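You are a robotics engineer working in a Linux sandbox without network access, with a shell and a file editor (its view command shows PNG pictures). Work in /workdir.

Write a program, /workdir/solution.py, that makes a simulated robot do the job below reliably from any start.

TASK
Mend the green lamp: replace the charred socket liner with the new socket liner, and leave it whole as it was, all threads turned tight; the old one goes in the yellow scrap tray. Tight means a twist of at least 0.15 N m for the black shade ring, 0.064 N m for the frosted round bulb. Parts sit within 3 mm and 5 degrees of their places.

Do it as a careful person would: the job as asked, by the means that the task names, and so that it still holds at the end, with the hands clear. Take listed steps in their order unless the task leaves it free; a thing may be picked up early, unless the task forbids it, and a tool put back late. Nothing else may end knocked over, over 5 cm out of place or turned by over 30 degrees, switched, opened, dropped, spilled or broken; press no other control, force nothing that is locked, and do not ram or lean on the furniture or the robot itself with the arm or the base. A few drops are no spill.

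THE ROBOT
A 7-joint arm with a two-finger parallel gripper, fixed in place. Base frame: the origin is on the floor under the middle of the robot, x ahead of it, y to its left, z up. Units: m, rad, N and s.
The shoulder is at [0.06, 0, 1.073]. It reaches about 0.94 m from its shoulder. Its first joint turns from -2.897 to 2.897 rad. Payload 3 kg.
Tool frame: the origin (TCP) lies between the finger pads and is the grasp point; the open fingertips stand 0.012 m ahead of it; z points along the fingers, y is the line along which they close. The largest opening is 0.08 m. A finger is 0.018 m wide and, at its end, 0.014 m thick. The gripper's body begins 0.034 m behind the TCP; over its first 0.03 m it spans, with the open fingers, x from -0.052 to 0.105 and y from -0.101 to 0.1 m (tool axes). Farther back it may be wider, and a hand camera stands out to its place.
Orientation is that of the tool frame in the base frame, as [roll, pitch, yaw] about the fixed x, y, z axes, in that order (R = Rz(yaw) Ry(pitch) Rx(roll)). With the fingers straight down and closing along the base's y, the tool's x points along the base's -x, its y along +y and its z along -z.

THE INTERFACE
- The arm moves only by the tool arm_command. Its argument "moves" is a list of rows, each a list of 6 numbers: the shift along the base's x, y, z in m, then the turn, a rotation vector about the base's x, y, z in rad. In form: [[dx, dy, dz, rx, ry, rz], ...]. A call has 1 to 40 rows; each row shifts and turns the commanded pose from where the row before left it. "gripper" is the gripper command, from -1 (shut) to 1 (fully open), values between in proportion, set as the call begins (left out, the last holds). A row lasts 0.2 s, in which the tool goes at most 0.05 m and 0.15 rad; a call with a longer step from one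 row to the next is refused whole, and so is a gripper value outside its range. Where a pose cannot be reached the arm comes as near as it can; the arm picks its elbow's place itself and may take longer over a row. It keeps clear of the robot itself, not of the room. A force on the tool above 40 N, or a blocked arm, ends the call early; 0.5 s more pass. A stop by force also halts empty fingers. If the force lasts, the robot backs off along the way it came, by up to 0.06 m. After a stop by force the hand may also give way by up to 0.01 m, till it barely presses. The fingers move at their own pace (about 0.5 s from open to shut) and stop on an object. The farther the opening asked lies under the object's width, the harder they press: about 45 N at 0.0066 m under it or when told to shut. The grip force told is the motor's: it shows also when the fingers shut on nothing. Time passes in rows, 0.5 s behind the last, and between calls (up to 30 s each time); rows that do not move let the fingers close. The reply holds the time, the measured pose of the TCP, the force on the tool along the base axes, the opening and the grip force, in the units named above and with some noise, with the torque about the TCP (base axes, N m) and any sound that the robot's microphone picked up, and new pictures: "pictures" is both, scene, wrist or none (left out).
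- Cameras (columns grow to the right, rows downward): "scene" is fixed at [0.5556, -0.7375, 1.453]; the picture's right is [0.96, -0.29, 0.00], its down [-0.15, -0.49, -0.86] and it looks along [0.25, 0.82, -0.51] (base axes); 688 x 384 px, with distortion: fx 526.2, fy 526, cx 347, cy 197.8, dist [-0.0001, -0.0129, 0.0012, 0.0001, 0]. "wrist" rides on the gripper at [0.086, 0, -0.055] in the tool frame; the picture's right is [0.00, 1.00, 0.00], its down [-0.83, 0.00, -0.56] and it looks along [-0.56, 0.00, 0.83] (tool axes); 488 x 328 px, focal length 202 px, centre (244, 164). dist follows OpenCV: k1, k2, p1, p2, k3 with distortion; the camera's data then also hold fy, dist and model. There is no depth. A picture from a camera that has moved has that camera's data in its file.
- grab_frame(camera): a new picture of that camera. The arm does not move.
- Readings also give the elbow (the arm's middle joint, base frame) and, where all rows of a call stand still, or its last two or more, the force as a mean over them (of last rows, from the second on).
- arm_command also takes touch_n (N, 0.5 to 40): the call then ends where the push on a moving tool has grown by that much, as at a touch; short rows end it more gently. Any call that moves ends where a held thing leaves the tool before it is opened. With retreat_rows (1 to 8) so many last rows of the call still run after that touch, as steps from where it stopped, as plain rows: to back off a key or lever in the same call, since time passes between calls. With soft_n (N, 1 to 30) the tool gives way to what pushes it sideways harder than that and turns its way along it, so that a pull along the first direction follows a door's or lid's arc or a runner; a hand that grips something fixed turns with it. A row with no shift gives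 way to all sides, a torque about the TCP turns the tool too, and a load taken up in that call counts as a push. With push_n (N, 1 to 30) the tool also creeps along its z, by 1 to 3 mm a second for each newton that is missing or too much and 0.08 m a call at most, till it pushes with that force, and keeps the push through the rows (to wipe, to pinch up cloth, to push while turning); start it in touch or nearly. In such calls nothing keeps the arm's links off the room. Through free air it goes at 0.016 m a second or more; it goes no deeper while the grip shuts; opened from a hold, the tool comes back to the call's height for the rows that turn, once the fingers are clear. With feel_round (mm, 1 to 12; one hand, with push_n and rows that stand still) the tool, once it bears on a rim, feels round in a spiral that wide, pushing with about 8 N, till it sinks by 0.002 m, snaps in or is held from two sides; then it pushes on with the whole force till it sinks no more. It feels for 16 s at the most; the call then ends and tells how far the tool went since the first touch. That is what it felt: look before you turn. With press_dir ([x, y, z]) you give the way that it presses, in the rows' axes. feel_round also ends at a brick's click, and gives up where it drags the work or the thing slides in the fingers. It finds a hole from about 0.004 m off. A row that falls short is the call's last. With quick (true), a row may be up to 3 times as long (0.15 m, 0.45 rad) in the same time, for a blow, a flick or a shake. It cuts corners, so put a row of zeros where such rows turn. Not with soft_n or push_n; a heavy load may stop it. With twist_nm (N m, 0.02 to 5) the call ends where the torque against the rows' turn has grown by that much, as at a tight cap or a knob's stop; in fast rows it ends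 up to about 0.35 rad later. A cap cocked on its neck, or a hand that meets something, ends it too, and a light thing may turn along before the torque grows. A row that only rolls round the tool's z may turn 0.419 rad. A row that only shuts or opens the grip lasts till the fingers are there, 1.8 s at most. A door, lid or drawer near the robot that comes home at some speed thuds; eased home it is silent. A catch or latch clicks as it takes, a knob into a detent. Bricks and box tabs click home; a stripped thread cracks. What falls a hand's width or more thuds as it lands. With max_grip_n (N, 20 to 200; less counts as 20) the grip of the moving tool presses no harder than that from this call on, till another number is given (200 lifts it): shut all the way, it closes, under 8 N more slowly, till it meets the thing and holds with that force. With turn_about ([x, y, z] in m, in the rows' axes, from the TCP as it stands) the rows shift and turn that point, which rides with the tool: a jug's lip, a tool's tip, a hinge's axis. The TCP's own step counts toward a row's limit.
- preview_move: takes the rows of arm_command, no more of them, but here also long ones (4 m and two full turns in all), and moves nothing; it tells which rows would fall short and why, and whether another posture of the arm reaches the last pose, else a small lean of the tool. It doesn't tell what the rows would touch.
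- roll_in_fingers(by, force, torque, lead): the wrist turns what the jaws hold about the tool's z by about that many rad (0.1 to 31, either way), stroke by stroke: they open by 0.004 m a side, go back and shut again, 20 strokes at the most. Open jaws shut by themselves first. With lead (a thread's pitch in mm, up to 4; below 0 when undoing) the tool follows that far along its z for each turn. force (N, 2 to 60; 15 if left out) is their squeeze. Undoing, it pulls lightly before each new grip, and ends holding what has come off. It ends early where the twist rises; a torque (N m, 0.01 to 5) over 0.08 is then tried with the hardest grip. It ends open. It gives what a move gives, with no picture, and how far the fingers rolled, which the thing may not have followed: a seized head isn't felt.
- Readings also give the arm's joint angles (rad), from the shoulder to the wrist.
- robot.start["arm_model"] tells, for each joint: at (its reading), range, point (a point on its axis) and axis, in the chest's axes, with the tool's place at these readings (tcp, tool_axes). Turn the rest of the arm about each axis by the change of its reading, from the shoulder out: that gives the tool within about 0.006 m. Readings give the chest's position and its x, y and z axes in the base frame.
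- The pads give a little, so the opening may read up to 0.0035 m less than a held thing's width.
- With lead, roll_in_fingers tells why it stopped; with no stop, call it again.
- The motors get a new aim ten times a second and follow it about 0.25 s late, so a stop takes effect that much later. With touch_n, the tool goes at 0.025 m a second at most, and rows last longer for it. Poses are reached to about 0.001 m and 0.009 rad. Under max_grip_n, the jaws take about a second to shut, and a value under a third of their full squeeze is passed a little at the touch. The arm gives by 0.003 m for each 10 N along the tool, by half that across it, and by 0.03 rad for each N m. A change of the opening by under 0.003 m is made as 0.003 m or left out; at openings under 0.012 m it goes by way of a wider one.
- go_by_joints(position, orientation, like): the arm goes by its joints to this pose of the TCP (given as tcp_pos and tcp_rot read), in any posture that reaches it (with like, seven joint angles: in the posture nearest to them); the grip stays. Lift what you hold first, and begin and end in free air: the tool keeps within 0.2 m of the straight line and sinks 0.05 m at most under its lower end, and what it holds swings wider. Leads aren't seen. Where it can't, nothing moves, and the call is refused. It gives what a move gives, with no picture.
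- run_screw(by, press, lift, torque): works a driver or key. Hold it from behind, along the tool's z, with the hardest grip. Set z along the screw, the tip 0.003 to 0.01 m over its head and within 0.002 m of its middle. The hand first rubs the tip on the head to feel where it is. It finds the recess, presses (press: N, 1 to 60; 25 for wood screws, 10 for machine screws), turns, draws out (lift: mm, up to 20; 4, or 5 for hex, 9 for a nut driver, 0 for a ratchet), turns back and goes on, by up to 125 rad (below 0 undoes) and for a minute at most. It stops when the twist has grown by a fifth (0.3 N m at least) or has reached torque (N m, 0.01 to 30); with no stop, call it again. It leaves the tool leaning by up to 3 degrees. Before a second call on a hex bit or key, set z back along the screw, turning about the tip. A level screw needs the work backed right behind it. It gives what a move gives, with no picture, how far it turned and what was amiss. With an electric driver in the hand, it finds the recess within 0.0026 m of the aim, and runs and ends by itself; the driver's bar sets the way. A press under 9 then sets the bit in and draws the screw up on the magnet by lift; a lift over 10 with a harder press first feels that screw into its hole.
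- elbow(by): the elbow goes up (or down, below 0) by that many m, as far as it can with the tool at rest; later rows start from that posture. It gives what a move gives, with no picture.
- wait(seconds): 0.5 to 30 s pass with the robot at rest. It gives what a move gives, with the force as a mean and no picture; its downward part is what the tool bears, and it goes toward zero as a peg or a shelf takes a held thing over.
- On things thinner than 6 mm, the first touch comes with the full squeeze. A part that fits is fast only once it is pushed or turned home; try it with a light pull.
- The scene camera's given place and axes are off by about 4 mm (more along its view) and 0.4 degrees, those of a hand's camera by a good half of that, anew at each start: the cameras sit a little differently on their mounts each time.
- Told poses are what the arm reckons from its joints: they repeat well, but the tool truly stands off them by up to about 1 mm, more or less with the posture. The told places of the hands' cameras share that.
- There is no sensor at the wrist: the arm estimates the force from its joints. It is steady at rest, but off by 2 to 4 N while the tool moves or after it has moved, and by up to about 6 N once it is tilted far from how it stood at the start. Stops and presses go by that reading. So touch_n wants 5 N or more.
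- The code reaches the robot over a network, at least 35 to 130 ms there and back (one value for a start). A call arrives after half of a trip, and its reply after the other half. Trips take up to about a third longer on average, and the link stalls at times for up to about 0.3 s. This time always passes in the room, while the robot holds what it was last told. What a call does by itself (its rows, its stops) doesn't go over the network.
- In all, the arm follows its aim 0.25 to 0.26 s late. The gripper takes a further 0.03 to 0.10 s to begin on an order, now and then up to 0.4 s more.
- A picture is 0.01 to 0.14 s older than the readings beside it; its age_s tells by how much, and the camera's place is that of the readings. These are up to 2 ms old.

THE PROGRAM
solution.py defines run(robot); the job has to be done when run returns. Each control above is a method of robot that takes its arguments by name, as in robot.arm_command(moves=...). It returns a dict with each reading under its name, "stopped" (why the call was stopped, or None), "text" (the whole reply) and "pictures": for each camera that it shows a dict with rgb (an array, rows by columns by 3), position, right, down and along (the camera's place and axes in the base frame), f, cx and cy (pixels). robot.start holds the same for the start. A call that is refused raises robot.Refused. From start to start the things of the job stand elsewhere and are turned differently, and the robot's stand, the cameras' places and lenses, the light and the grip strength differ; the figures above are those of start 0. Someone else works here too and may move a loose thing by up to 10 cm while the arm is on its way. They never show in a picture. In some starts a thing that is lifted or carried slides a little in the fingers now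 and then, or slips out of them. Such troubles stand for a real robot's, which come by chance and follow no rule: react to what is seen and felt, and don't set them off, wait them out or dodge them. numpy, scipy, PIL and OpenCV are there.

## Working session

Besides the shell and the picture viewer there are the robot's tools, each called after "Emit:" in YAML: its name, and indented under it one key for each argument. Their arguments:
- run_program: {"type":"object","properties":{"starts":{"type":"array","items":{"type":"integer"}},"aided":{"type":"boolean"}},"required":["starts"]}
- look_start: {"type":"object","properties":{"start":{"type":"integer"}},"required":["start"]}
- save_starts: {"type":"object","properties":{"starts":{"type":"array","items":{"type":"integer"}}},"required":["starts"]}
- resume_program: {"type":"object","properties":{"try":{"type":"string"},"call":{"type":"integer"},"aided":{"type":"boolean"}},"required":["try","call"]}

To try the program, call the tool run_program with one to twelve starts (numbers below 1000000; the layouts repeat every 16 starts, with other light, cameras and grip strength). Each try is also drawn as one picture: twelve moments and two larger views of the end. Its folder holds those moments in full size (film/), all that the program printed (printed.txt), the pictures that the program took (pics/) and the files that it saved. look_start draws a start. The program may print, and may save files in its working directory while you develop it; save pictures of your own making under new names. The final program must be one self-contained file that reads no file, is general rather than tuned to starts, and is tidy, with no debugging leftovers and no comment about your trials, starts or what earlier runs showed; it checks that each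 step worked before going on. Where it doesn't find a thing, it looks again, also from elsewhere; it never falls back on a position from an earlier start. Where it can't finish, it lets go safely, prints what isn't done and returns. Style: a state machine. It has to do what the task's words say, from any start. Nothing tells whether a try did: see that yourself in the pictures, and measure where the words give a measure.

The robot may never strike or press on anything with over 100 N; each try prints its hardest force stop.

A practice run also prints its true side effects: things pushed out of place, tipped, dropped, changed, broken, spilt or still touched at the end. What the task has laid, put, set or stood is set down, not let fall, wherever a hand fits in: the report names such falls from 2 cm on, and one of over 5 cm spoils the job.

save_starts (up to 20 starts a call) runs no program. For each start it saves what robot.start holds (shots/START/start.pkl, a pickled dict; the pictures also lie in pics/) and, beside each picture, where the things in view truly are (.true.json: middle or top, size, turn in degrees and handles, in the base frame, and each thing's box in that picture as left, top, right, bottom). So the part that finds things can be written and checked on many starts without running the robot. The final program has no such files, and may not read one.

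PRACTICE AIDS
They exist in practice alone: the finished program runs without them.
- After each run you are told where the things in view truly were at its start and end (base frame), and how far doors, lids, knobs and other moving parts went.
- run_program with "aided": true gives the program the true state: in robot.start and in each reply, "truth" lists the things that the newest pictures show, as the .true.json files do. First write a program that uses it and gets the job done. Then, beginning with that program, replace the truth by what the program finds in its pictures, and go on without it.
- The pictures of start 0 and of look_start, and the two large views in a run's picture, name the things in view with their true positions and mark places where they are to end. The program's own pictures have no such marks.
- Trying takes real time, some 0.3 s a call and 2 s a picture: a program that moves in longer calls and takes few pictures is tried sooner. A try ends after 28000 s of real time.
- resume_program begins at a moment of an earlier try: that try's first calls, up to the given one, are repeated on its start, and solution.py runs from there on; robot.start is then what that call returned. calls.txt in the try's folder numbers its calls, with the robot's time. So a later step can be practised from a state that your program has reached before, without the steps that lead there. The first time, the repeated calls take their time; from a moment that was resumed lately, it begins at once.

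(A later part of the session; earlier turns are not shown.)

```bash
cd /workdir; grep -ln "rock" dev/*.py | head; grep -n "rock" dev/e*.py | head -20; for r in runs/089_* runs/048_* runs/101_*; do awk '/SHADE_OFF/{f=1} f&&/look/{n++; split($3,a,"#"); c[n]=substr($4,2); if(n==2){printf "%d ", c[2]-c[1]; exit}}' $r/log.txt; done; echo; ls runs | head -30 | tr '\n' ' '
```

```text
dev/e18.py
dev/final_v1.py
dev/e18.py:8:    # rock under the same pull
dev/e18.py:11:        a.move(pose(h, h[3], ang), pose(h, h[3], -ang), h, turn=0.03); a.wait(); a.show('rock t', 'base', 'shell')
dev/e18.py:12:        a.move(pose(h, h[3], 0, ang), pose(h, h[3], 0, -ang), h, turn=0.03); a.wait(); a.show('rock r', 'base', 'shell')
9 9 9 9 9 12 9 9 9 9 9 9 9 9 9 10 9 9 9 9 19 21 21 19 
002_start1 003_start0 004_start0 005_start0 006_start0 007_start0 008_start0 009_start0 010_start0 011_start0 012_start0 013_start0 014_start0 015_start0 016_start0 017_start0 018_start12 019_start1 019_start12 020_start1 020_start12 021_start0 021_start12 021_start15 021_start2 021_start3 021_start4 021_start5 021_start8 022_start3 
```

```bash
cd /workdir; ls; wc -l src/*; cat dev/build.sh; ls runs | tail -20
```

```text
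dev
pics
runs
shots
solution.py
src
start0
  109 src/a_head.py
   23 src/b_shapes.py
  213 src/b_vision.py
  156 src/c_arm.py
  298 src/d_bench.py
  146 src/e_plan.py
  416 src/f_job.py
 1361 total
#!/bin/sh
# build.sh [extra files...]
cd /workdir && cat src/a_head.py src/b_vision.py src/b_shapes.py src/c_arm.py src/d_bench.py src/e_plan.py src/f_job.py "$@" > solution.py && python -c "import ast;ast.parse(open('solution.py').read())" && wc -l solution.py
096_start64
097_start64
098_start64
099_start71
100_start77
100_start78
100_start79
100_start80
100_start81
100_start82
100_start83
100_start84
100_start85
100_start86
100_start87
100_start88
101_start76
101_start79
101_start80
101_start87
```

```bash
cd /workdir; cat src/a_head.py src/c_arm.py
```

```text
"""Mend the green lamp: take it apart, swap the charred socket liner for the new one, build it up again.

The dome is parked on the board and the bulb in its wooden block. The brass shell, the shade and the ring
come off and go back as one piece, called "shade" here. All parts are round, so they are found by fitting
their outlines to the wrist camera's pictures. Lengths are in m, those of the outlines in mm.
"""
from collections import Counter
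from contextlib import suppress
from enum import Enum
from functools import lru_cache
from itertools import product

import cv2
import numpy as np
from scipy.spatial.transform import Rotation

UP = np.array([0.0, 0.0, 1.0])
FLAT = np.array([1.0, 1.0, 0.0])
FINGERS_DOWN = np.diag([-1.0, 1.0, -1.0])


class Setback(Exception):
    """A step did not work out; the state machine looks again and repeats it."""


class NoGrip(Setback):
    """A part is out of reach or hemmed in."""


# ---------------------------------------------------------------- geometry

def unit(v):
    v = np.asarray(v, float)
    return v / np.maximum(np.linalg.norm(v, axis=-1, keepdims=True), 1e-12)


def heading(angle):
    return np.array([np.cos(angle), np.sin(angle), 0.0])


def wrap(angle):
    return (angle + np.pi) % (2 * np.pi) - np.pi


def apart(a, b):
    """Distance on the level."""
    return np.linalg.norm(np.asarray(a)[..., :2] - np.asarray(b)[..., :2], axis=-1)


def square_grid(middle, spread, step):
    ticks = step * np.arange(-int(spread / step), int(spread / step) + 1)
    return middle + np.stack(np.meshgrid(ticks, ticks, [0.0]), -1)[:, :, 0]


def pose(point, yaw, tilt=0.0, roll=0.0):
    """Hand pose. The wrist camera looks along yaw; tilt swings the fingertips that way, roll to its left."""
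    return np.array([point[0], point[1], point[2], yaw, tilt, roll], float)


def frame(hand):
    return Rotation.from_euler("ZYX", [hand[3], -hand[4], hand[5]]).as_matrix() @ FINGERS_DOWN


def attitude(axis, yaw, tilt):
    """Yaw, tilt and roll of a hand that is tilted by that much against an axis, with its pads parallel to it."""
    x, y, z = axis @ heading(yaw), axis @ heading(yaw + np.pi / 2), axis[2]
    tilt += np.arctan2(-x, z)
    return yaw, tilt, np.arctan2(-y, z * np.cos(tilt) - x * np.sin(tilt))


def carried(points, hand):
    return hand[:3] + points @ frame(hand).T


def raised(hand, distance, way=UP):
    return hand + np.r_[distance * way, 0.0, 0.0, 0.0]


def at_height(hand, z, way=UP):
    return raised(hand, (z - hand[2]) / way[2], way)


class Place:
    """Where a round part is: the middle of its lower end and the direction of its axis.
    `open_side` is the direction from which the fingers get to it."""

    def __init__(self, foot, axis=UP):
        self.foot = np.array(foot, float)
        self.axis = unit(axis)
        side = unit(np.cross(self.axis, [1.0, 0, 0] if abs(self.axis[0]) < 0.9 else [0, 1.0, 0]))
        self.axes = np.array([side, np.cross(self.axis, side), self.axis])
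        self.lean = np.arccos(np.clip(self.axis[2], -1, 1))
        self.upright, self.lying = self.lean < 0.06, self.lean > 1.1
        self.open_side = UP if self.upright or self.lying else self.axis

    def along(self, distance):
        return self.foot + distance * self.axis

    def local(self, points):
        return (points - self.foot) @ self.axes.T

    def spread(self, points):
        return self.foot + points @ self.axes

    def seen_from(self, hand):
        return Place((self.foot - hand[:3]) @ frame(hand), self.axis @ frame(hand))

    def carried_by(self, hand):
        return Place(carried(self.foot, hand), frame(hand) @ self.axis)


# ---------------------------------------------------------------- the arm

class Arm:
    """Moves the tool to absolute poses and keeps track of what has been commanded."""

    def __init__(self, robot):
        self.robot = robot
        model = robot.start["arm_model"]
        points = np.array(model["point"])
        self.shoulder = np.array(robot.start["chest position"]) + points[1] @ np.array(robot.start["chest axes"])
        self.stretch = np.linalg.norm(points[3] - points[1]) + np.linalg.norm(points[4] - points[3])
        to_tcp = np.array(model["tcp"]) - points[5]
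        self.hand_length = to_tcp @ unit(model["axis"][6])
        self.wrist_offset = np.sqrt(to_tcp @ to_tcp - self.hand_length ** 2)
        self.heard = ""
        self.read(robot.start)
        self.aim = self.at.copy()

    def read(self, reply):
        self.reply = reply
        turn = Rotation.from_euler("xyz", reply["tcp_rot"]).as_matrix() @ FINGERS_DOWN
        yaw, pitch, roll = Rotation.from_matrix(turn).as_euler("ZYX")
        joints = reply["joint angles"]
        rough = self.bearing(reply["tcp_pos"]) - joints[6]
        self.at = pose(reply["tcp_pos"], rough + wrap(yaw - rough), -pitch, roll)
        self.width = reply["gripper_width"]
        self.force = np.array(reply["ft_force"])
        self.stopped = reply.get("stopped") or ""
        self.heard += " ".join(line for line in reply["text"].split("\n") if line.startswith("heard"))

    def bearing(self, point):
        return np.arctan2(point[1] - self.shoulder[1], point[0] - self.shoulder[0])

    def slack(self, p):
        """How much the arm could still stretch at this pose; below 0 it is out of reach."""
        along = frame(p)[:, 2]
        flange = p[:3] - self.hand_length * along
        inward = self.shoulder - flange
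        wrist = flange + self.wrist_offset * unit(inward - along * (inward @ along))
        return self.stretch - 0.003 - np.linalg.norm(wrist - self.shoulder)

    def within_reach(self, p):
        p = p.copy()
        p[:3] += min(1.1 * self.slack(p), 0) * heading(self.bearing(p))
        return p

    def usable_yaws(self, point, yaws):
        """Those of the headings that the last joint allows, counted within its range."""
        middle = self.bearing(point) + 0.75
        off = wrap(np.asarray(yaws) - middle)
        return middle + off[np.abs(off) < 2.4]

    def move(self, *targets, step=0.035, turn=0.13, rest=1, **options):
        """Go through the poses on straight lines. Returns why the motion stopped early, or ''."""
        rows, ends, here = [], [], self.aim
        for target in targets:
            change = target - here
            spin_only = np.abs(change[[0, 1, 2, 4, 5]]).max() < 1e-9 and np.abs(here[4:]).max() < 1e-9
            limit = 0.4 if spin_only and turn >= 0.13 else turn
            count = max(np.linalg.norm(change[:3]) / step, np.abs(change[3:]).sum() / limit, 1)
            for share in np.linspace(0, 1, int(np.ceil(count)) + 1)[1:]:
                last = ends[-1] if ends else self.aim
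                ends.append(here + share * change)
                spin = Rotation.from_matrix(frame(ends[-1]) @ frame(last).T).as_rotvec()
                rows.append([float(x) for x in np.round(np.r_[ends[-1][:3] - last[:3], spin], 7)])
            here = target
        rows += [[0.0] * 6] * rest
        ends += [here] * rest
        for first in range(0, len(rows), 40):
            start, end = self.aim, ends[min(first + 40, len(rows)) - 1]
            self.read(self.robot.arm_command(moves=rows[first:first + 40], **options))
            self.aim = end.copy()
            if self.stopped:
                self.aim = self.at.copy()
                if "row's line" in self.stopped and len(targets) == 1:
                    line = end - start
                    self.aim = start + line * ((self.at - start)[:3] @ line[:3]) / max(line[:3] @ line[:3], 1e-12)
                break
        return self.stopped

    def go(self, *targets, **options):
        """A move through free air, which must arrive."""
        for _ in range(3):
            if self.move(*targets, **options):
                raise Setback("a move was stopped: " + self.stopped)
            miss = self.at - targets[-1]
            if np.linalg.norm(miss[:3]) < 0.0015 and np.abs(miss[3:]).max() < 0.013:
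                return
            self.aim = self.at.copy()
            targets = targets[-1:]
        if np.linalg.norm(miss[:3]) > 0.004:
            raise Setback("the arm does not reach its aim")

    def open(self, width, **options):
        self.move(self.aim, gripper=float(width / 0.04 - 1), **options)

    def shut(self, force, **options):
        self.move(self.aim, gripper=-1.0, max_grip_n=force, **options)
        return self.width

    def lower(self, z, way=UP):
        """Go down along that line until something bears the hand. Returns False if it got to z without that."""
        stop = None
        while self.move(at_height(self.aim, z, way), step=0.005, rest=0, touch_n=7.0):
            if "force on the tool changed" not in self.stopped:
                raise Setback("lowering was stopped: " + self.stopped)
            if stop is not None and stop - self.at[2] < 0.001:
                return True
            stop = self.at[2]
        return False

    def press(self, force):
        """Push down in small steps until something snaps home or that force is reached, then ease off."""
        self.heard, unloaded = "", self.force[2]
        for _ in range(20):
            if self.move(raised(self.aim, -0.0015), rest=2) or "snap" in self.heard or self.force[2] - unloaded > force:
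                break
        self.move(at_height(self.aim, self.at[2]))

    def turn_to_stop(self, most):
        """Turn clockwise in small steps until the torque at rest stands well out of its estimate's wavering."""
        for _ in range(int(most / 0.02)):
            self.move(pose(self.aim, self.aim[3] - 0.02), rest=2)
            if self.reply["moment"][2] > 0.36:
                self.move(pose(self.aim, self.at[3]))
                return True
        return False

    def roll(self, **options):
        self.read(self.robot.roll_in_fingers(**options))
        self.aim = self.at.copy()
        return self.stopped


def box_points(x, y, z, gap=0.008):
    """Points on the walls and the front face of a box in the tool frame."""
    axes = [np.linspace(a, b, int(np.ceil((b - a) / gap)) + 1) for a, b in (x, y, z)]
    grid = np.stack(np.meshgrid(*axes, indexing="ij"), -1).reshape(-1, 3)
    return grid[np.isin(grid[:, 0], x) | np.isin(grid[:, 1], y) | (grid[:, 2] == z[1])]


HAND_BODY = np.vstack([box_points((-0.022, 0.022), (-0.101, 0.101), (-0.045, -0.034), 0.012),
                       box_points((-0.03, 0.03), (-0.102, 0.102), (-0.1, -0.056), 0.015),
                       box_points((-0.054, -0.03), (-0.019, 0.019), (-0.08, -0.042), 0.014),
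                       box_points((0.03, 0.07), (-0.008, 0.008), (-0.09, -0.062), 0.016),
                       box_points((0.07, 0.107), (-0.016, 0.016), (-0.08, -0.045), 0.014),
                       box_points((-0.06, 0.06), (-0.06, 0.06), (-0.28, -0.12), 0.03)])


@lru_cache
def hand_points(width):
    finger = np.vstack([box_points((-0.009, 0.009), (width / 2, width / 2 + 0.014), (-0.008, 0.012)),
                        box_points((-0.011, 0.011), (width / 2, width / 2 + 0.031), (-0.034, -0.016), 0.012)])
    return np.vstack([HAND_BODY, finger, finger * [1, -1, 1]])
```

```bash
cd /workdir; cat src/f_job.py
```

```text
# ---------------------------------------------------------------- the job

class State(Enum):
    SURVEY = "find the lamp and the things round it"
    DOME_OFF = "take the dome off"
    BULB_OUT = "unscrew the bulb"
    SHADE_OFF = "pull the shell off, with shade and ring"
    OLD_LINER_OUT = "put the charred liner in the scrap tray"
    NEW_LINER_IN = "fit the new liner"
    SHADE_ON = "put the shell back, with shade and ring"
    RING_TIGHT = "press the shell home and tighten the ring"
    BULB_IN = "screw the bulb in tight"
    DOME_ON = "put the dome back"
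    CHECK = "check the lamp and the tray"


class Job:
    """The states' actions, and the motions that they share."""

    PERCH = 0.027
    THREAD_PITCH = 2.8
    RING_TORQUE, BULB_TORQUE = 0.22, 0.08

    def __init__(self, robot):
        self.robot, self.arm = robot, Arm(robot)
        self.start = self.arm.at.copy()
        self.mount = np.zeros(6)
        self.bench = self.planner = self.taken_from = None

    # ---- looking

    def look(self):
        arm, bench = self.arm, self.bench
        view = View(self.robot.grab_frame(camera="wrist")["pictures"]["wrist"], self.mount)
        if bench and bench.held:
            if arm.width < bench.held.width / 2:
                raise Setback(f"the {bench.held.name} has slipped out of the fingers")
            bench.measure_grip(view, arm.at)
        for side in (1, -1):
            view.blank(view.clear, carried((FINGER_OUTLINE + [0, arm.width / 2, 0]) * [1, side, 1], arm.at))
        return view

    def lookout(self, board, along=0.0, back=0.19, turn=0.0):
        point = board.middle + along * board.axes[0] - back * board.axes[1] + 0.29 * UP
        return self.arm.within_reach(pose(point, board.yaw + turn))

    def search(self, thing, view):
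        """Find a thing that is not where it was: in this picture, or else from all round the board."""
        bench = self.bench
        if thing.shape is LINER and bench.next_on_lamp(thing) and apart(thing.place.foot, bench.base.place.foot) < 0.03:
            if self.feel_for(thing):
                return
            view = self.look()
        thing.lost, thing.confirmed = True, False
        stands = [self.lookout(bench.board, along, back, turn) for along in (-0.18, 0.0, 0.18)
                  for back, turn in ((0.14, 0.0), (0.04, 1.5), (0.04, -1.5))]
        while not bench.find(thing, [view]):
            if not stands:
                raise Setback(f"the {thing.name} is nowhere to be seen")
            stands.sort(key=lambda hand: apart(hand, self.arm.at) + 0.1 * abs(hand[3] - self.arm.at[3]))
            self.travel(stands.pop(0))
            view = self.look()

    def feel_for(self, liner):
        """A liner lost over the lamp shows badly there, so the fingers feel for it.
        One that is perched on the core is lifted off; one in its seat is left there."""
        arm, bench = self.arm, self.bench

        def felt_at(z):
            arm.open(0.05)
            arm.lower(z)
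            return arm.shut(liner.force) > liner.width - 0.003

        liner.place, liner.seated, liner.lost = bench.seat(liner, self.PERCH), True, False
        hand = self.hover(lambda: self.planner.grip(liner, liner.place, 0.0, 0.1), bench.base)
        if felt_at(hand[2]):
            self.lift(liner, hand)
            return True
        liner.place, liner.seated = bench.seat(liner), felt_at(hand[2] - self.PERCH)
        self.withdraw(liner)
        return liner.seated

    def review(self, main):
        """Measure one thing anew, and make sure that the loose parts in sight have stayed where they were.
        One that a search finds in its old place only shows badly from here; it is not searched for again."""
        bench, view = self.bench, self.look()
        main = bench.marker() if main and main.seated else main
        loose = [part for part in (bench.dome, bench.bulb, bench.shade, bench.new)
                 if not part.seated and part not in (main, bench.held)]
        gone = [thing for thing in [main] + loose if thing and not bench.follow(thing, view, thing is main)]
        for thing in gone:
            if not thing.confirmed:
                believed = thing.place.foot
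                self.search(thing, view)
                thing.confirmed = np.linalg.norm(thing.place.foot - believed) < 0.008
        return view

    def find_lost(self):
        for thing in self.bench.things if self.bench else ():
            if thing.lost:
                self.search(thing, self.look())

    # ---- handling

    def travel(self, target, opening=None):
        options = {} if opening is None else {"gripper": opening / 0.04 - 1}
        self.arm.go(*self.planner.way(target, max(opening or 0, self.arm.width)), step=0.028, **options)

    def hover(self, plan, thing, opening=None):
        """Go over the planned pose, look at the thing there and plan again, until plan and picture agree."""
        def planned():
            pose_there = plan()
            return pose_there, raised(pose_there, HOVER, thing.place.open_side if thing else UP)

        hand, over = planned()
        for _ in range(4):
            self.travel(over, opening)
            view = self.review(thing)
            if thing is self.bench.bulb and thing.seated:
                self.bench.height_in_lamp(thing, view)
            hand, over = planned()
            change = np.abs(over - self.arm.aim)
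            if change[:3].max() < 0.006 and change[3:].max() < 0.15:
                self.arm.go(over)
                return hand
        raise Setback("things keep moving")

    def reach_for(self, part, target, lean, most_tilt):
        """Bring the open fingers round a part; in an upright shade they feel for its floor."""
        arm = self.arm
        hand = self.hover(lambda: self.planner.grip(part, target(), lean, most_tilt), part, part.opening + part.leeway)
        way = part.place.open_side
        if arm.lower(hand[2] - 0.012 * (part is self.bench.shade and part.place.upright), way):
            arm.go(at_height(hand, arm.at[2] + 0.001, way))
        if abs(arm.at[2] - hand[2]) > 0.005:
            raise Setback(f"the fingers do not get down round the {part.name} as they should")
        return hand

    def close_on(self, part):
        if not -0.004 < self.arm.shut(part.force) - part.width < 0.004 + part.leeway:
            part.seated, part.lost = False, True
            raise Setback(f"the fingers have not closed on the {part.name}")

    def take(self, part, target, lean=0.0):
        """Grip a part in a way that suits its target, free it from the lamp and lift it."""
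        bench = self.bench
        if bench.held is part:
            return
        hand = self.reach_for(part, target, lean, part.tilt)
        if part is bench.bulb and part.seated:
            self.unscrew(part)
        else:
            self.close_on(part)
        if part is bench.shade and part.seated:
            self.rock_loose()
        self.lift(part, hand)

    def lift(self, part, hand):
        """Raise a part that was gripped in that pose, and see how it sits in the fingers."""
        arm = self.arm
        self.bench.pick_up(part, part.place.seen_from(hand), arm.at)
        self.taken_from = arm.at.copy()
        arm.go(raised(arm.aim, HOVER), step=0.015)
        self.review(None)

    def gives(self, pull):
        """Whether the gripped part follows a light pull; the arm's own give keeps the force small."""
        home = self.arm.at.copy()
        self.arm.move(at_height(self.arm.aim, home[2] + pull))
        return self.arm.at[2] - home[2] > 0.5 * pull

    def unscrew(self, bulb):
        """A bulb at the very start of its thread would turn the lamp with it, so that one is lifted out."""
        arm = self.arm
        if bulb.place.foot[2] > self.bench.seat(bulb, 0.004).foot[2]:
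            self.close_on(bulb)
            if self.gives(0.004):
                return
            arm.move(raised(arm.aim, -0.004))
        if not any("come off" in arm.roll(by=-20, force=bulb.force, lead=-self.THREAD_PITCH) for _ in range(2)):
            raise Setback("the bulb has not come off its thread")

    def rock_loose(self):
        """The shell's push fit may hold more than the lamp weighs, so it is rocked under a light pull."""
        pulled = raised(self.arm.aim, 0.0013)
        for angle in (0.02, 0.03, 0.04, 0.05, 0.06):
            rock = pose(np.zeros(3), 0.0, 0.0, angle)
            self.arm.move(pulled, pulled + rock, pulled - rock, pulled, turn=0.03)
            if self.gives(0.003):
                return
        self.arm.move(raised(pulled, -0.0013))
        raise Setback("the shell does not come loose")

    def set_down(self, part, target, onto, lean=0.0):
        """Lower the held part until its target bears it. If it stops on a rim, try again a little to each side."""
        arm = self.arm
        hand = self.hover(lambda: self.planner.release(part, target(), lean), onto)
        rest = hand[2] + part.shape.radius * abs(np.sin(2 * self.bench.grip.carried_by(hand).lean)) / 2
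        asides = [raised(hand, 0.0013, heading(hand[3] + k * np.pi / 3)) for k in (0, 1, -1, 2, -2, 3)]
        borne, tolerance = arm.lower(rest - 0.012), 0.0055 + part.leeway / 3
        while borne and arm.at[2] > rest + tolerance and asides:
            z = arm.at[2] + 0.004
            arm.go(at_height(arm.aim, z), at_height(asides.pop(0), z))
            borne = arm.lower(rest - 0.012)
        if not borne or abs(arm.at[2] - rest) > tolerance:
            raise Setback(f"the {part.name} does not come to rest where it should")
        self.bench.release(arm.at)

    def withdraw(self, part):
        self.arm.open(self.arm.width + 0.007 if part.leeway else part.opening)
        self.arm.go(raised(self.arm.aim, HOVER), step=0.02)

    def carry(self, part, target, onto=None, lean=0.0):
        """Move a part to its target, let go and see where it stands."""
        self.take(part, target, lean)
        self.set_down(part, target, onto, lean)
        self.withdraw(part)
        return self.review(part)

    def put_on_lamp(self, part, offset, height):
        """Fit a part, unless it is in place; it must sit within that offset from the axis and height over its seat."""
        bench = self.bench

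        def in_place():
            miss = part.place.foot - bench.seat(part).foot
            return bench.held is not part and apart(miss, UP) < offset and abs(miss[2]) < height

        if not in_place():
            self.carry(part, lambda: bench.seat(part), bench.base)
        if not in_place():
            raise Setback(f"the {part.name} does not sit right on the lamp")
        part.seated = True
        part.place = bench.seat(part)

    # ---- states

    def survey(self):
        """Find the dome, calibrate the wrist camera on it, then find the rest."""
        arm = self.arm
        self.bench = None
        overview, dome = self.find_dome()
        over, bearing = dome.along(DOME.height + 0.045), arm.bearing(dome.foot)
        arm.go(arm.within_reach(at_height(pose(over, bearing), arm.aim[2])), gripper=1.0)
        views = []
        for turn, tilt in ((-1.5, 0.0), (3.0, 0.0), (1.5, 0.0), (0.0, 0.0), (0.0, 0.5)):
            arm.go(arm.within_reach(pose(over, bearing + turn, tilt)))
            views.append(self.look())
        self.mount, dome = calibrate(views, dome)
        overview.remount(self.mount)
        views.append(overview)
        self.bench = Bench(dome, views)
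        self.planner = Planner(arm, self.bench)
        for thing in self.bench.things:
            if thing.lost:
                self.bench.find(thing, views)

    def find_dome(self):
        """Go to where the scene camera shows the board, or else look round for it, and find the dome on it."""
        arm = self.arm
        level = arm.shoulder[2] - 0.3
        board = board_in(View(self.robot.grab_frame(camera="scene")["pictures"]["scene"]), level)
        stands = [self.lookout(board)] if board else []
        stands += [at_height(pose(arm.shoulder + 0.45 * heading(angle), angle), self.start[2])
                   for angle in (0.0, 0.7, 1.4, 0.0, -0.7, -1.4)]
        arm.go(at_height(arm.aim, self.start[2]))
        for stand in stands:
            arm.go(stand)
            board = board_in(self.look(), level)
            for along in (0.0, -0.12, 0.12) if board else ():
                arm.go(self.lookout(board, along))
                view = self.look()
                dome = dome_in(view)
                if dome:
                    return view, dome
        raise Setback("the lamp is nowhere to be seen")

    def dome_off(self):
        self.carry(self.bench.dome, lambda: self.planner.parking(self.bench.dome))

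    def bulb_out(self):
        bench = self.bench
        self.carry(bench.bulb, lambda: Place(bench.block.place.foot * FLAT + bench.level * UP), bench.block, 0.04)
        if apart(bench.bulb.place.foot, bench.block.place.foot) > 0.007:
            raise Setback("the bulb does not stand in its block")

    def shade_off(self):
        self.carry(self.bench.shade, lambda: self.planner.parking(self.bench.shade))

    def old_liner_out(self):
        """A liner that has fallen is set down properly. If the parked parts hem it in, the last check returns to it."""
        bench = self.bench
        try:
            self.carry(bench.old, lambda: Place(bench.tray.place.along(TRAY_FLOOR)), bench.tray, 0.5)
        except NoGrip:
            if not bench.old.seated and not bench.dome.seated:
                return
            raise
        if not bench.scrapped():
            raise Setback("the charred liner is not in the tray")

    def new_liner_in(self):
        self.put_on_lamp(self.bench.new, 0.004, 0.004)

    def shade_on(self):
        self.put_on_lamp(self.bench.shade, 0.004, 0.004)

    def ring_tight(self):
        """A shell that is not home would turn with the ring, so the ring's torque proves both."""
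        arm, shade = self.arm, self.bench.shade
        hand = self.reach_for(shade, lambda: shade.place, 0.0, 0.0)
        self.close_on(shade)
        arm.press(30)
        arm.open(shade.opening)
        arm.go(at_height(hand, arm.at[2] + 0.005))
        if "twist" not in arm.roll(by=0.8, force=25, torque=self.RING_TORQUE):
            raise Setback("the ring does not get tight")
        self.withdraw(shade)
        self.review(shade)

    def bulb_in(self):
        arm, bench, bulb = self.arm, self.bench, self.bench.bulb

        def thread_start():
            return bench.seat(bulb, 0.007)

        if bulb.seated:
            self.reach_for(bulb, lambda: bulb.place, 0.0, 0.0)
        else:
            self.take(bulb, thread_start)
            self.set_down(bulb, thread_start, bench.base)
            bulb.seated = True
        if np.abs(arm.aim[4:]).max() > 0.02:
            arm.open(bulb.width + 0.005)
            arm.go(pose(thread_start().along(bulb.grip), arm.aim[3]))
        if not any("twist" in arm.roll(by=20, force=15, torque=self.BULB_TORQUE, lead=self.THREAD_PITCH)
                   for _ in range(2)):
            raise Setback("the bulb does not get tight")
        arm.go(pose(bench.base.place.foot * FLAT + arm.at[2] * UP, arm.bearing(arm.at) + 0.8))
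        self.close_on(bulb)
        if not arm.turn_to_stop(0.5):
            raise Setback("the bulb is not at the end of its thread")
        self.withdraw(bulb)
        over = bench.height_in_lamp(bulb, self.review(bulb))
        if over is None or over > 0.003:
            print("The bulb has jammed before it was home; it has to come out again.")
            return [State.BULB_OUT, State.BULB_IN]

    def dome_on(self):
        self.put_on_lamp(self.bench.dome, 0.002, 0.003)

    def check(self):
        """A last look, from well clear of everything. Returns the states that have to be gone through again."""
        bench = self.bench
        self.travel(self.lookout(bench.board, 0.1 * bench.tray_side() @ bench.board.axes[0], 0.14))
        view = self.look()
        bench.dome.seated = False
        self.search(bench.dome, view)
        for thing in (bench.tray, bench.old):
            if not bench.follow(thing, view):
                self.search(thing, view)
        undone = [State.OLD_LINER_OUT] * (not bench.scrapped()) + [State.DOME_ON] * (not bench.dome.seated)
        return undone and undone + [State.CHECK]

    # ---- troubles

    def recover(self):
        """Note what has been lost, let go of what is not free, and lift the hand."""
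        arm, bench = self.arm, self.bench
        arm.read(self.robot.wait(seconds=1.0))
        arm.aim = arm.at.copy()
        if bench is None:
            return
        if bench.held and arm.width < bench.held.width / 2:
            bench.held.lost = True
            bench.release(arm.at)
        if not bench.held:
            arm.open(min(arm.width + 0.012, 0.08))
        if arm.at[2] < bench.level + 0.24:
            arm.move(arm.within_reach(raised(arm.aim, HOVER)), step=0.015)

    def give_up(self):
        """Set what is still held back where it came from, and draw the hand away."""
        arm, bench = self.arm, self.bench
        if bench and bench.held:
            self.travel(raised(self.taken_from, HOVER))
            arm.lower(self.taken_from[2] - 0.02)
            self.withdraw(bench.held)
            bench.release(self.taken_from)
        arm.move(arm.within_reach(at_height(arm.aim, self.start[2])), step=0.02)


def run(robot):
    job = Job(robot)
    actions = {State.SURVEY: job.survey, State.DOME_OFF: job.dome_off, State.BULB_OUT: job.bulb_out,
               State.SHADE_OFF: job.shade_off, State.OLD_LINER_OUT: job.old_liner_out,
               State.NEW_LINER_IN: job.new_liner_in, State.SHADE_ON: job.shade_on, State.RING_TIGHT: job.ring_tight,
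               State.BULB_IN: job.bulb_in, State.DOME_ON: job.dome_on, State.CHECK: job.check}
    pending, tries = list(State), Counter()
    while pending and tries[pending[0]] < 6:
        state = pending[0]
        tries[state] += 1
        try:
            job.find_lost()
            pending[:1] = actions[state]() or []
        except (Setback, robot.Refused) as trouble:
            print(f"Trying to {state.value}: {trouble}")
            with suppress(Setback, robot.Refused):
                job.recover()
    if not pending:
        print("The lamp is mended, and the charred liner is in the scrap tray.")
        return
    with suppress(Setback, robot.Refused):
        job.give_up()
    print("Not done: " + "; ".join(state.value for state in pending))
```

```bash
cd /workdir; cat src/b_shapes.py src/d_bench.py
```

```text
# ---------------------------------------------------------------- the things

DOME = Shape([(0, 0), (54, 0), (54, 7.5), (62, 7.5), (62.1, 10.2), (61.4, 19.8), (59, 29.4), (55.2, 38), (50.5, 45.5),
              (44.4, 52.6), (36.6, 59), (28.5, 63.9), (18.7, 67.4), (11.5, 69.9), (11, 71.1), (5.9, 73.6), (6, 78.1),
              (10.9, 82.3), (11.8, 90.3), (8.9, 94.3), (0, 94.4)])
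BULB = Shape([(0, 0), (2.9, 0), (6.8, 3.8), (6.7, 21.6), (7.8, 22.6), (9.6, 26.9), (13, 33), (16.7, 38)]
             + [(22.55 * np.cos(a), 53.3 + 22.55 * np.sin(a)) for a in np.radians(np.arange(-30, 91, 10))])
LINER = Shape([(11.3, 0), (14.2, 0), (14.3, 35.3), (11.3, 34.6), (11.3, 0)], rims=[(11.3, 34.6, -1)])
SHADE = Shape([(12, 0), (20, 0), (20, 11), (47, 13), (55.7, 22.5), (62, 25.2), (61.6, 40.7), (60.2, 40.2),
               (58, 28), (48, 17), (17.5, 15), (18, 36.4), (16.3, 39.2), (11.8, 39.3), (12, 0)],
              rims=[(61.6, 40.7, 1), (60.2, 40.2, -1), (11.8, 39.3, -1)])
BASE = Shape([(0, 0), (57.3, 0), (57.7, 10.6), (54.6, 16.8), (12, 22), (6.6, 26), (6.6, 41), (16.9, 44.7),
              (19.1, 54.6), (11.1, 54.4), (11, 87.5), (7.2, 87.4), (7.2, 72), (0, 72)], rims=[(7.2, 87.4, -1)])
HOLE = Shape([(7.5, 17.9), (7.6, 18)], rims=[(7.5, 18, -1)])
BLOCK = Shape([(7.5, 0), (21, 0), (21, 18), (7.5, 18), (7.5, 0)])
TRAY = Shape([(0, 0), (56, 0), (56, 22), (38, 22), (38, 4), (0, 4)])
FINGER_OUTLINE = np.array([[x, y, z] for x in (-0.009, 0.009) for y, z in
                           ((0.001, 0.013), (0.015, 0.013), (0.001, -0.012), (0.006, -0.04), (0.04, -0.04))])
TRAY_HALF, TRAY_FLOOR = np.array([0.049, 0.041]), 0.004
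IN_SIGHT = 0.45  # the share of a thing that has to show before anything is concluded from a picture
LIKELY, SURE = 0.42, 0.65  # shares of its outline that the picture bears out


# ---------------------------------------------------------------- what is where

class Thing:
    """`seat`: the height of its foot in the lamp. `grip`: the height of the fingers over its foot. `width`: what
    they then read. `opening` and `force`: how they come and squeeze. `tilt`: the most the hand may be tilted.
    `leeway`: how much wider they have to be for lying scrap, which is taken any way round."""

    def __init__(self, name, shape, seat=None, grip=0.0, width=0.0, opening=0.0, force=200, tilt=0.0, outline=None):
        self.name, self.shape, self.outline, self.seat = name, shape, outline or shape, seat
        self.grip, self.width, self.opening, self.force, self.tilt = grip, width, opening, force, tilt
        self.place = None
        self.play = 0.0003 if outline else 0.005
        self.seated, self.lost, self.confirmed = False, True, False
        self.spin = self.leeway = 0.0


class Rectangle:
    """The smallest level rectangle round some points. Its second axis is the short one, away from the robot."""

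    def __init__(self, points):
        middle, size, angle = cv2.minAreaRect(points[:, :2].astype(np.float32))
        self.middle = np.r_[middle, points[0, 2]]
        self.half = np.sort(size)[::-1] / 2
        across = heading(np.radians(angle + 90 * (size[0] > size[1])))
        across *= np.sign(across @ self.middle)
        self.axes = np.array([np.cross(across, UP), across])
        self.yaw = np.arctan2(across[1], across[0])

    def local(self, points):
        return (points - self.middle) @ self.axes.T

    def inside_by(self, points):
        return (self.half - np.abs(self.local(points))).min(axis=-1)

    def grid(self, step, beyond=0.0):
        along, across = (np.linspace(-x, x, int(2 * x / step) + 2) for x in self.half + beyond)
        return self.middle + np.stack(np.meshgrid(along, across), -1).reshape(-1, 2) @ self.axes


def rectangle_of(mask, grid):
    patch = largest_patch(mask)
    return None if patch is None else Rectangle(grid[patch[:, 0, 1], patch[:, 0, 0]])


def board_in(view, level):
    """The blue board as one picture shows it, if it lay at that level."""
    grid = square_grid(view.position * FLAT + level * UP, 2.0, 0.008)
    board = rectangle_of(view.shows(view.blue(), grid), grid)
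    return board if board and board.half.prod() > 0.01 else None


def dome_in(view):
    """The dome is the largest bright round patch over the board."""
    _, radius, _, pixel = cv2.minMaxLoc(cv2.distanceTransform(view.pale(), cv2.DIST_L2, 5))
    best = None, 0.0
    for size in (0.048, 0.054, 0.06):
        guess = Place(view.position + view.ray(pixel) * view.f * size / max(radius, 1) - 0.022 * UP)
        found = fit(DOME, view, sweep(DOME, view, guess, 0.025, 0.012)[0], 0.02, 0.002)
        best = max(best, found, key=lambda x: x[1])
    return best[0] if best[1] > SURE else None


def calibrate(views, dome):
    """The camera's true mount and the dome's true place, from views of it with the hand turned in many ways."""
    mount, loose = np.zeros(6), np.array([0.002, 0.002, 0.004, 0.004, 0.004, 0.004])
    for spread in (0.015, 0.004):
        rows, sides = [np.c_[np.zeros((6, 3)), np.diag(1 / loose)]], [-mount / loose]
        for view in views:
            view.remount(mount)
            place, support = fit(DOME, view, sweep(DOME, view, dome, spread, spread)[0], 0.02, 0.002)
            if support > SURE:
                middle = place.along(0.035)
                rows.append(np.c_[np.eye(3), -view.axes.T, -np.cross(view.axes, middle - view.position).T] / 0.0004)
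                sides.append(middle / 0.0004)
        if len(rows) <= len(views):
            raise Setback("the dome does not show well from all sides")
        solution = np.linalg.lstsq(np.vstack(rows), np.concatenate(sides), rcond=None)[0]
        dome, mount = Place(solution[:3] - 0.035 * UP), mount + solution[3:]
    for view in views:
        view.remount(mount)
    return mount, dome


class Bench:
    """What the robot knows of the board and the things on it."""

    TILE = 0.06

    def __init__(self, dome, views):
        self.base = Thing("lamp", BASE, 0.0)
        self.dome = Thing("dome", DOME, 0.087, 0.087, 0.0228, 0.05, tilt=0.6)
        self.bulb = Thing("bulb", BULB, 0.072, 0.0533, 0.0435, 0.062, force=25)
        self.shade = Thing("shade", SHADE, 0.054, 0.03, 0.049, 0.06, tilt=0.1)
        self.old = Thing("charred liner", LINER, 0.054, 0.022, 0.028, 0.036, force=20, tilt=0.6)
        self.new = Thing("new liner", LINER, 0.054, 0.022, 0.028, 0.04, force=20, tilt=0.6)
        self.tray = Thing("scrap tray", TRAY)
        self.block = Thing("bulb block", BLOCK, outline=HOLE)
        self.things = [self.base, self.dome, self.bulb, self.shade, self.old, self.tray, self.block, self.new]
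        self.held, self.grip = None, None
        self.base.place = Place(dome.foot - self.dome.seat * UP)
        self.level = self.base.place.foot[2]
        for part in (self.base, self.dome, self.bulb, self.shade, self.old):
            part.place, part.seated, part.lost = self.seat(part), True, False
        grid = square_grid(self.base.place.foot, 0.6, 0.004)
        blue = np.any([view.shows(view.blue(), grid) for view in views], axis=0)
        self.board = rectangle_of(blue, grid)
        self.tray_yaw = self.board.yaw
        self.clutter = grid[~blue & (self.board.inside_by(grid) > 0.012)]

    def seat(self, part, over=0.0):
        return Place(self.base.place.along(part.seat + over))

    def marker(self):
        """The part by which the lamp is best seen."""
        return next(part for part in (self.dome, self.shade, self.base) if part.seated)

    def next_on_lamp(self, thing):
        """Whether the lamp is built up just to where this thing goes."""
        layers = ((), (self.old, self.new), (self.shade,), (self.bulb,), (self.dome,), ())
        return thing in layers[sum(part.seated for part in self.things)]

    def scrapped(self):
        middle = self.old.place.along(LINER.height / 2)
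        return apart(middle, self.tray.place.foot) < 0.045 and middle[2] < self.level + 0.031

    def bodies(self, *without):
        return [(thing.shape, thing.place) for thing in self.things if not thing.lost and thing not in without]

    def tray_side(self):
        return self.board.axes[0] * np.sign((self.tray.place.foot - self.base.place.foot) @ self.board.axes[0])

    def gaps(self, points, *without):
        """From the points to each thing."""
        return [shape.distance(place.local(points)).min() for shape, place in self.bodies(*without)]

    def wall_gaps(self, points):
        """From the points to the board, and to what stands behind it and beyond its end with the tray."""
        offsets = points - self.board.middle
        return [offsets[:, 2].min() + 0.006, self.board.half[1] + 0.03 - (offsets @ self.board.axes[1]).max(),
                self.board.half[0] + 0.025 - (offsets @ self.tray_side()).max()]

    def pick_up(self, part, grip, hand):
        self.held, self.grip = part, grip
        part.seated = part.confirmed = False
        part.spin -= hand[3]

    def release(self, hand):
        """Note the held part as let go; it rights itself unless it lies."""
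        part, place, self.held = self.held, self.grip.carried_by(hand), None
        part.place = place if place.lying else Place(place.foot)
        part.spin += hand[3]

    def settle(self, thing, place):
        """Note a thing's new place; a part of the lamp takes the whole lamp along."""
        thing.lost = False
        if not thing.seated:
            thing.place, thing.leeway = place, 0.016 * (thing is self.old and place.lying)
            return
        shift = (place.foot - self.base.place.foot) * FLAT
        for part in self.things:
            if part.seated:
                part.place = Place(part.place.foot + shift)

    def in_sight(self, thing, place, view):
        """Those points of a thing at this place that nothing else hides, and their share."""
        points = place.spread(thing.outline.points)
        shown = view.sees(view.project(points)[0])
        for shape, where in self.bodies(thing):
            shown &= ~shape.hides(where, points, view.position)
        return points[shown], shown.mean()

    def match(self, thing, view, guess, spread, rise=0.0, height=0.005):
        view.blockers = self.bodies(thing)
        place = sweep(thing.outline, view, guess, spread, rise)[0]
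        return fit(thing.outline, view, place, height)

    def measure_grip(self, view, hand):
        """How the held part sits in the fingers: it may have slid down, or swung about the pads."""
        part, expected = self.held, self.grip.carried_by(hand)
        view.blockers, tries = [], []
        for angle in 0.06 * np.arange(-6, 7):
            swing = Rotation.from_rotvec(angle * frame(hand)[:, 1])
            guess = Place(hand[:3] + swing.apply(expected.foot - hand[:3]), swing.apply(expected.axis))
            place, score = sweep(part.shape, view, guess, 0.002, 0.02)
            tries.append((score - 0.5 * abs(angle), place))
        place, support = fit(part.shape, view, max(tries, key=lambda x: x[0])[1], 0.01, 0.01)
        if support > LIKELY and not part.leeway:
            self.grip = place.seen_from(hand)
        part.place = self.grip.carried_by(hand)

    def follow(self, thing, view, exactly=False):
        """Correct a thing's place by a picture. False if it should show there and does not."""
        points, share = self.in_sight(thing, thing.place, view)
        if thing is self.tray:
            place = self.tray_in(view)
            if place is None:
                return share < IN_SIGHT or view.shows(view.yellow(), points).mean() > 0.5
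        elif share < IN_SIGHT:
            return True
        else:
            place, support = self.match(thing, view, thing.place, 0.012, height=0.002 if thing.seated else thing.play)
            if support < (SURE if thing is self.dome else LIKELY):
                return False
        if exactly or apart(place.foot, thing.place.foot) > 0.006:
            self.settle(thing, place)
        return True

    def height_in_lamp(self, part, view, least=LIKELY):
        """How far a part on the lamp's axis stands over its seat, or None if it does not show there."""
        place, support = self.match(part, view, self.seat(part, 0.004), 0.0, 0.012)
        share = self.in_sight(part, place, view)[1]
        if share < IN_SIGHT or support < least or apart(place.foot, self.base.place.foot) > 0.004:
            return None
        over = place.foot[2] - self.level - part.seat
        part.place, part.lost = self.seat(part, over), False
        return over

    def tray_in(self, view):
        grid, yellow = square_grid(self.board.middle, 0.4, 0.0015), view.yellow()
        tray = rectangle_of(view.shows(yellow, grid + 0.002 * UP) & view.shows(yellow, grid + 0.021 * UP), grid)
        if tray is None or np.abs(tray.half - TRAY_HALF).max() > 0.004:
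            return None
        self.tray_yaw = tray.yaw
        return Place(tray.middle)

    def looks_like(self, thing, place, view):
        """The charred liner is dark and all else is light. No part is blue, and only the shade has much brass."""
        points, share = self.in_sight(thing, place, view)
        if share < IN_SIGHT:
            return False
        blue, yellow = view.blue(), view.yellow()
        if not blue.any() or view.shows(blue | yellow, points).mean() > (0.5 if thing is self.shade else 0.3):
            return False
        red = np.percentile(view.pick(view.rgb, view.project(points[~view.shows(yellow, points)])[0])[:, 0], 80)
        return (red < 0.65 * np.median(view.soft[blue, 2])) == (thing is self.old)

    def guesses(self, thing, view, lying):
        """Places all over the board. A liner's ends are alike, so the nearer end of a lying one counts as its top."""
        stances = [Place(thing.seat * UP if thing.seated else np.zeros(3))]
        if lying:
            stances = [Place(LINER.radius * UP, heading(self.board.yaw + np.pi * (0.5 + k / 8))) for k in range(8)]
        points = [*self.board.grid(self.TILE, 0.02)]
        if thing is self.old and not self.tray.lost:
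            points.append(self.tray.place.along(TRAY_FLOOR))
        places = [Place(point + stance.foot, stance.axis) for point in points for stance in stances]
        return places + (self.tumbled(view) if thing is self.shade and not thing.seated else [])

    def tumbled(self, view):
        """Places for a shade that leans on something, or on top of the lamp. It shows as a stray pale patch."""
        pale = view.pale()
        for part in (self.dome, self.bulb):
            if not part.lost:
                view.blank(pale, part.place.spread(part.shape.points))
        patch, places = largest_patch(pale), []
        if patch is None:
            return places
        pixel = cv2.minEnclosingCircle(patch)[0]
        for x, y, _ in square_grid(np.zeros(3), 0.81, 0.16).reshape(-1, 3):
            if np.hypot(x, y) < 0.85:
                stance = Place(np.zeros(3), [x, y, np.sqrt(1 - x * x - y * y)])
                top = stance.along(SHADE.height)
                resting = view.on_level(pixel, self.level + top[2] - stance.spread(SHADE.points)[:, 2].min())
                perched = view.on_level(pixel, self.level + top[2] + BASE.height - 0.003)
                places.append(Place(resting - top, stance.axis))
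                if apart(perched - top, self.base.place.foot) < 0.04:
                    places.append(Place(perched - top, stance.axis))
        return places

    def scan(self, thing, view, lying):
        """The best place for a thing in a whole picture, with its support.
        Much looks a little like a lying liner, so that needs more support, and room of its own."""
        if thing is self.tray:
            place = self.tray_in(view)
            return place, float(place is not None)
        view.blockers = self.bodies(*(part for part in self.things if part.seated and thing.seated))
        hits = [sweep(thing.outline, view, guess, 0.55 * self.TILE) for guess in self.guesses(thing, view, lying)]
        best = None, SURE + 0.1 * lying
        for guess, _ in sorted(hits, key=lambda x: -x[1])[:8]:
            place, support = fit(thing.outline, view, guess, thing.play)
            crowded = lying and min(self.gaps(place.spread(thing.shape.points), self.tray)) < -0.004
            if support > best[1] and not crowded and self.looks_like(thing, place, view):
                best = place, support
        return best if best[0] else (None, 0.0)

    def find(self, thing, views):
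        """Look for a lost thing in these pictures: back on the lamp, or anywhere on the board."""
        if self.next_on_lamp(thing) and thing.shape is not LINER:
            thing.seated = any(self.height_in_lamp(thing, view, SURE) is not None for view in views)
            if thing.seated:
                return True
        for lying in (False, True) if thing.shape is LINER else (False,):
            place, _ = max((self.scan(thing, view, lying) for view in views), key=lambda x: x[1])
            if place:
                self.settle(thing, place)
                return True
        return False
```

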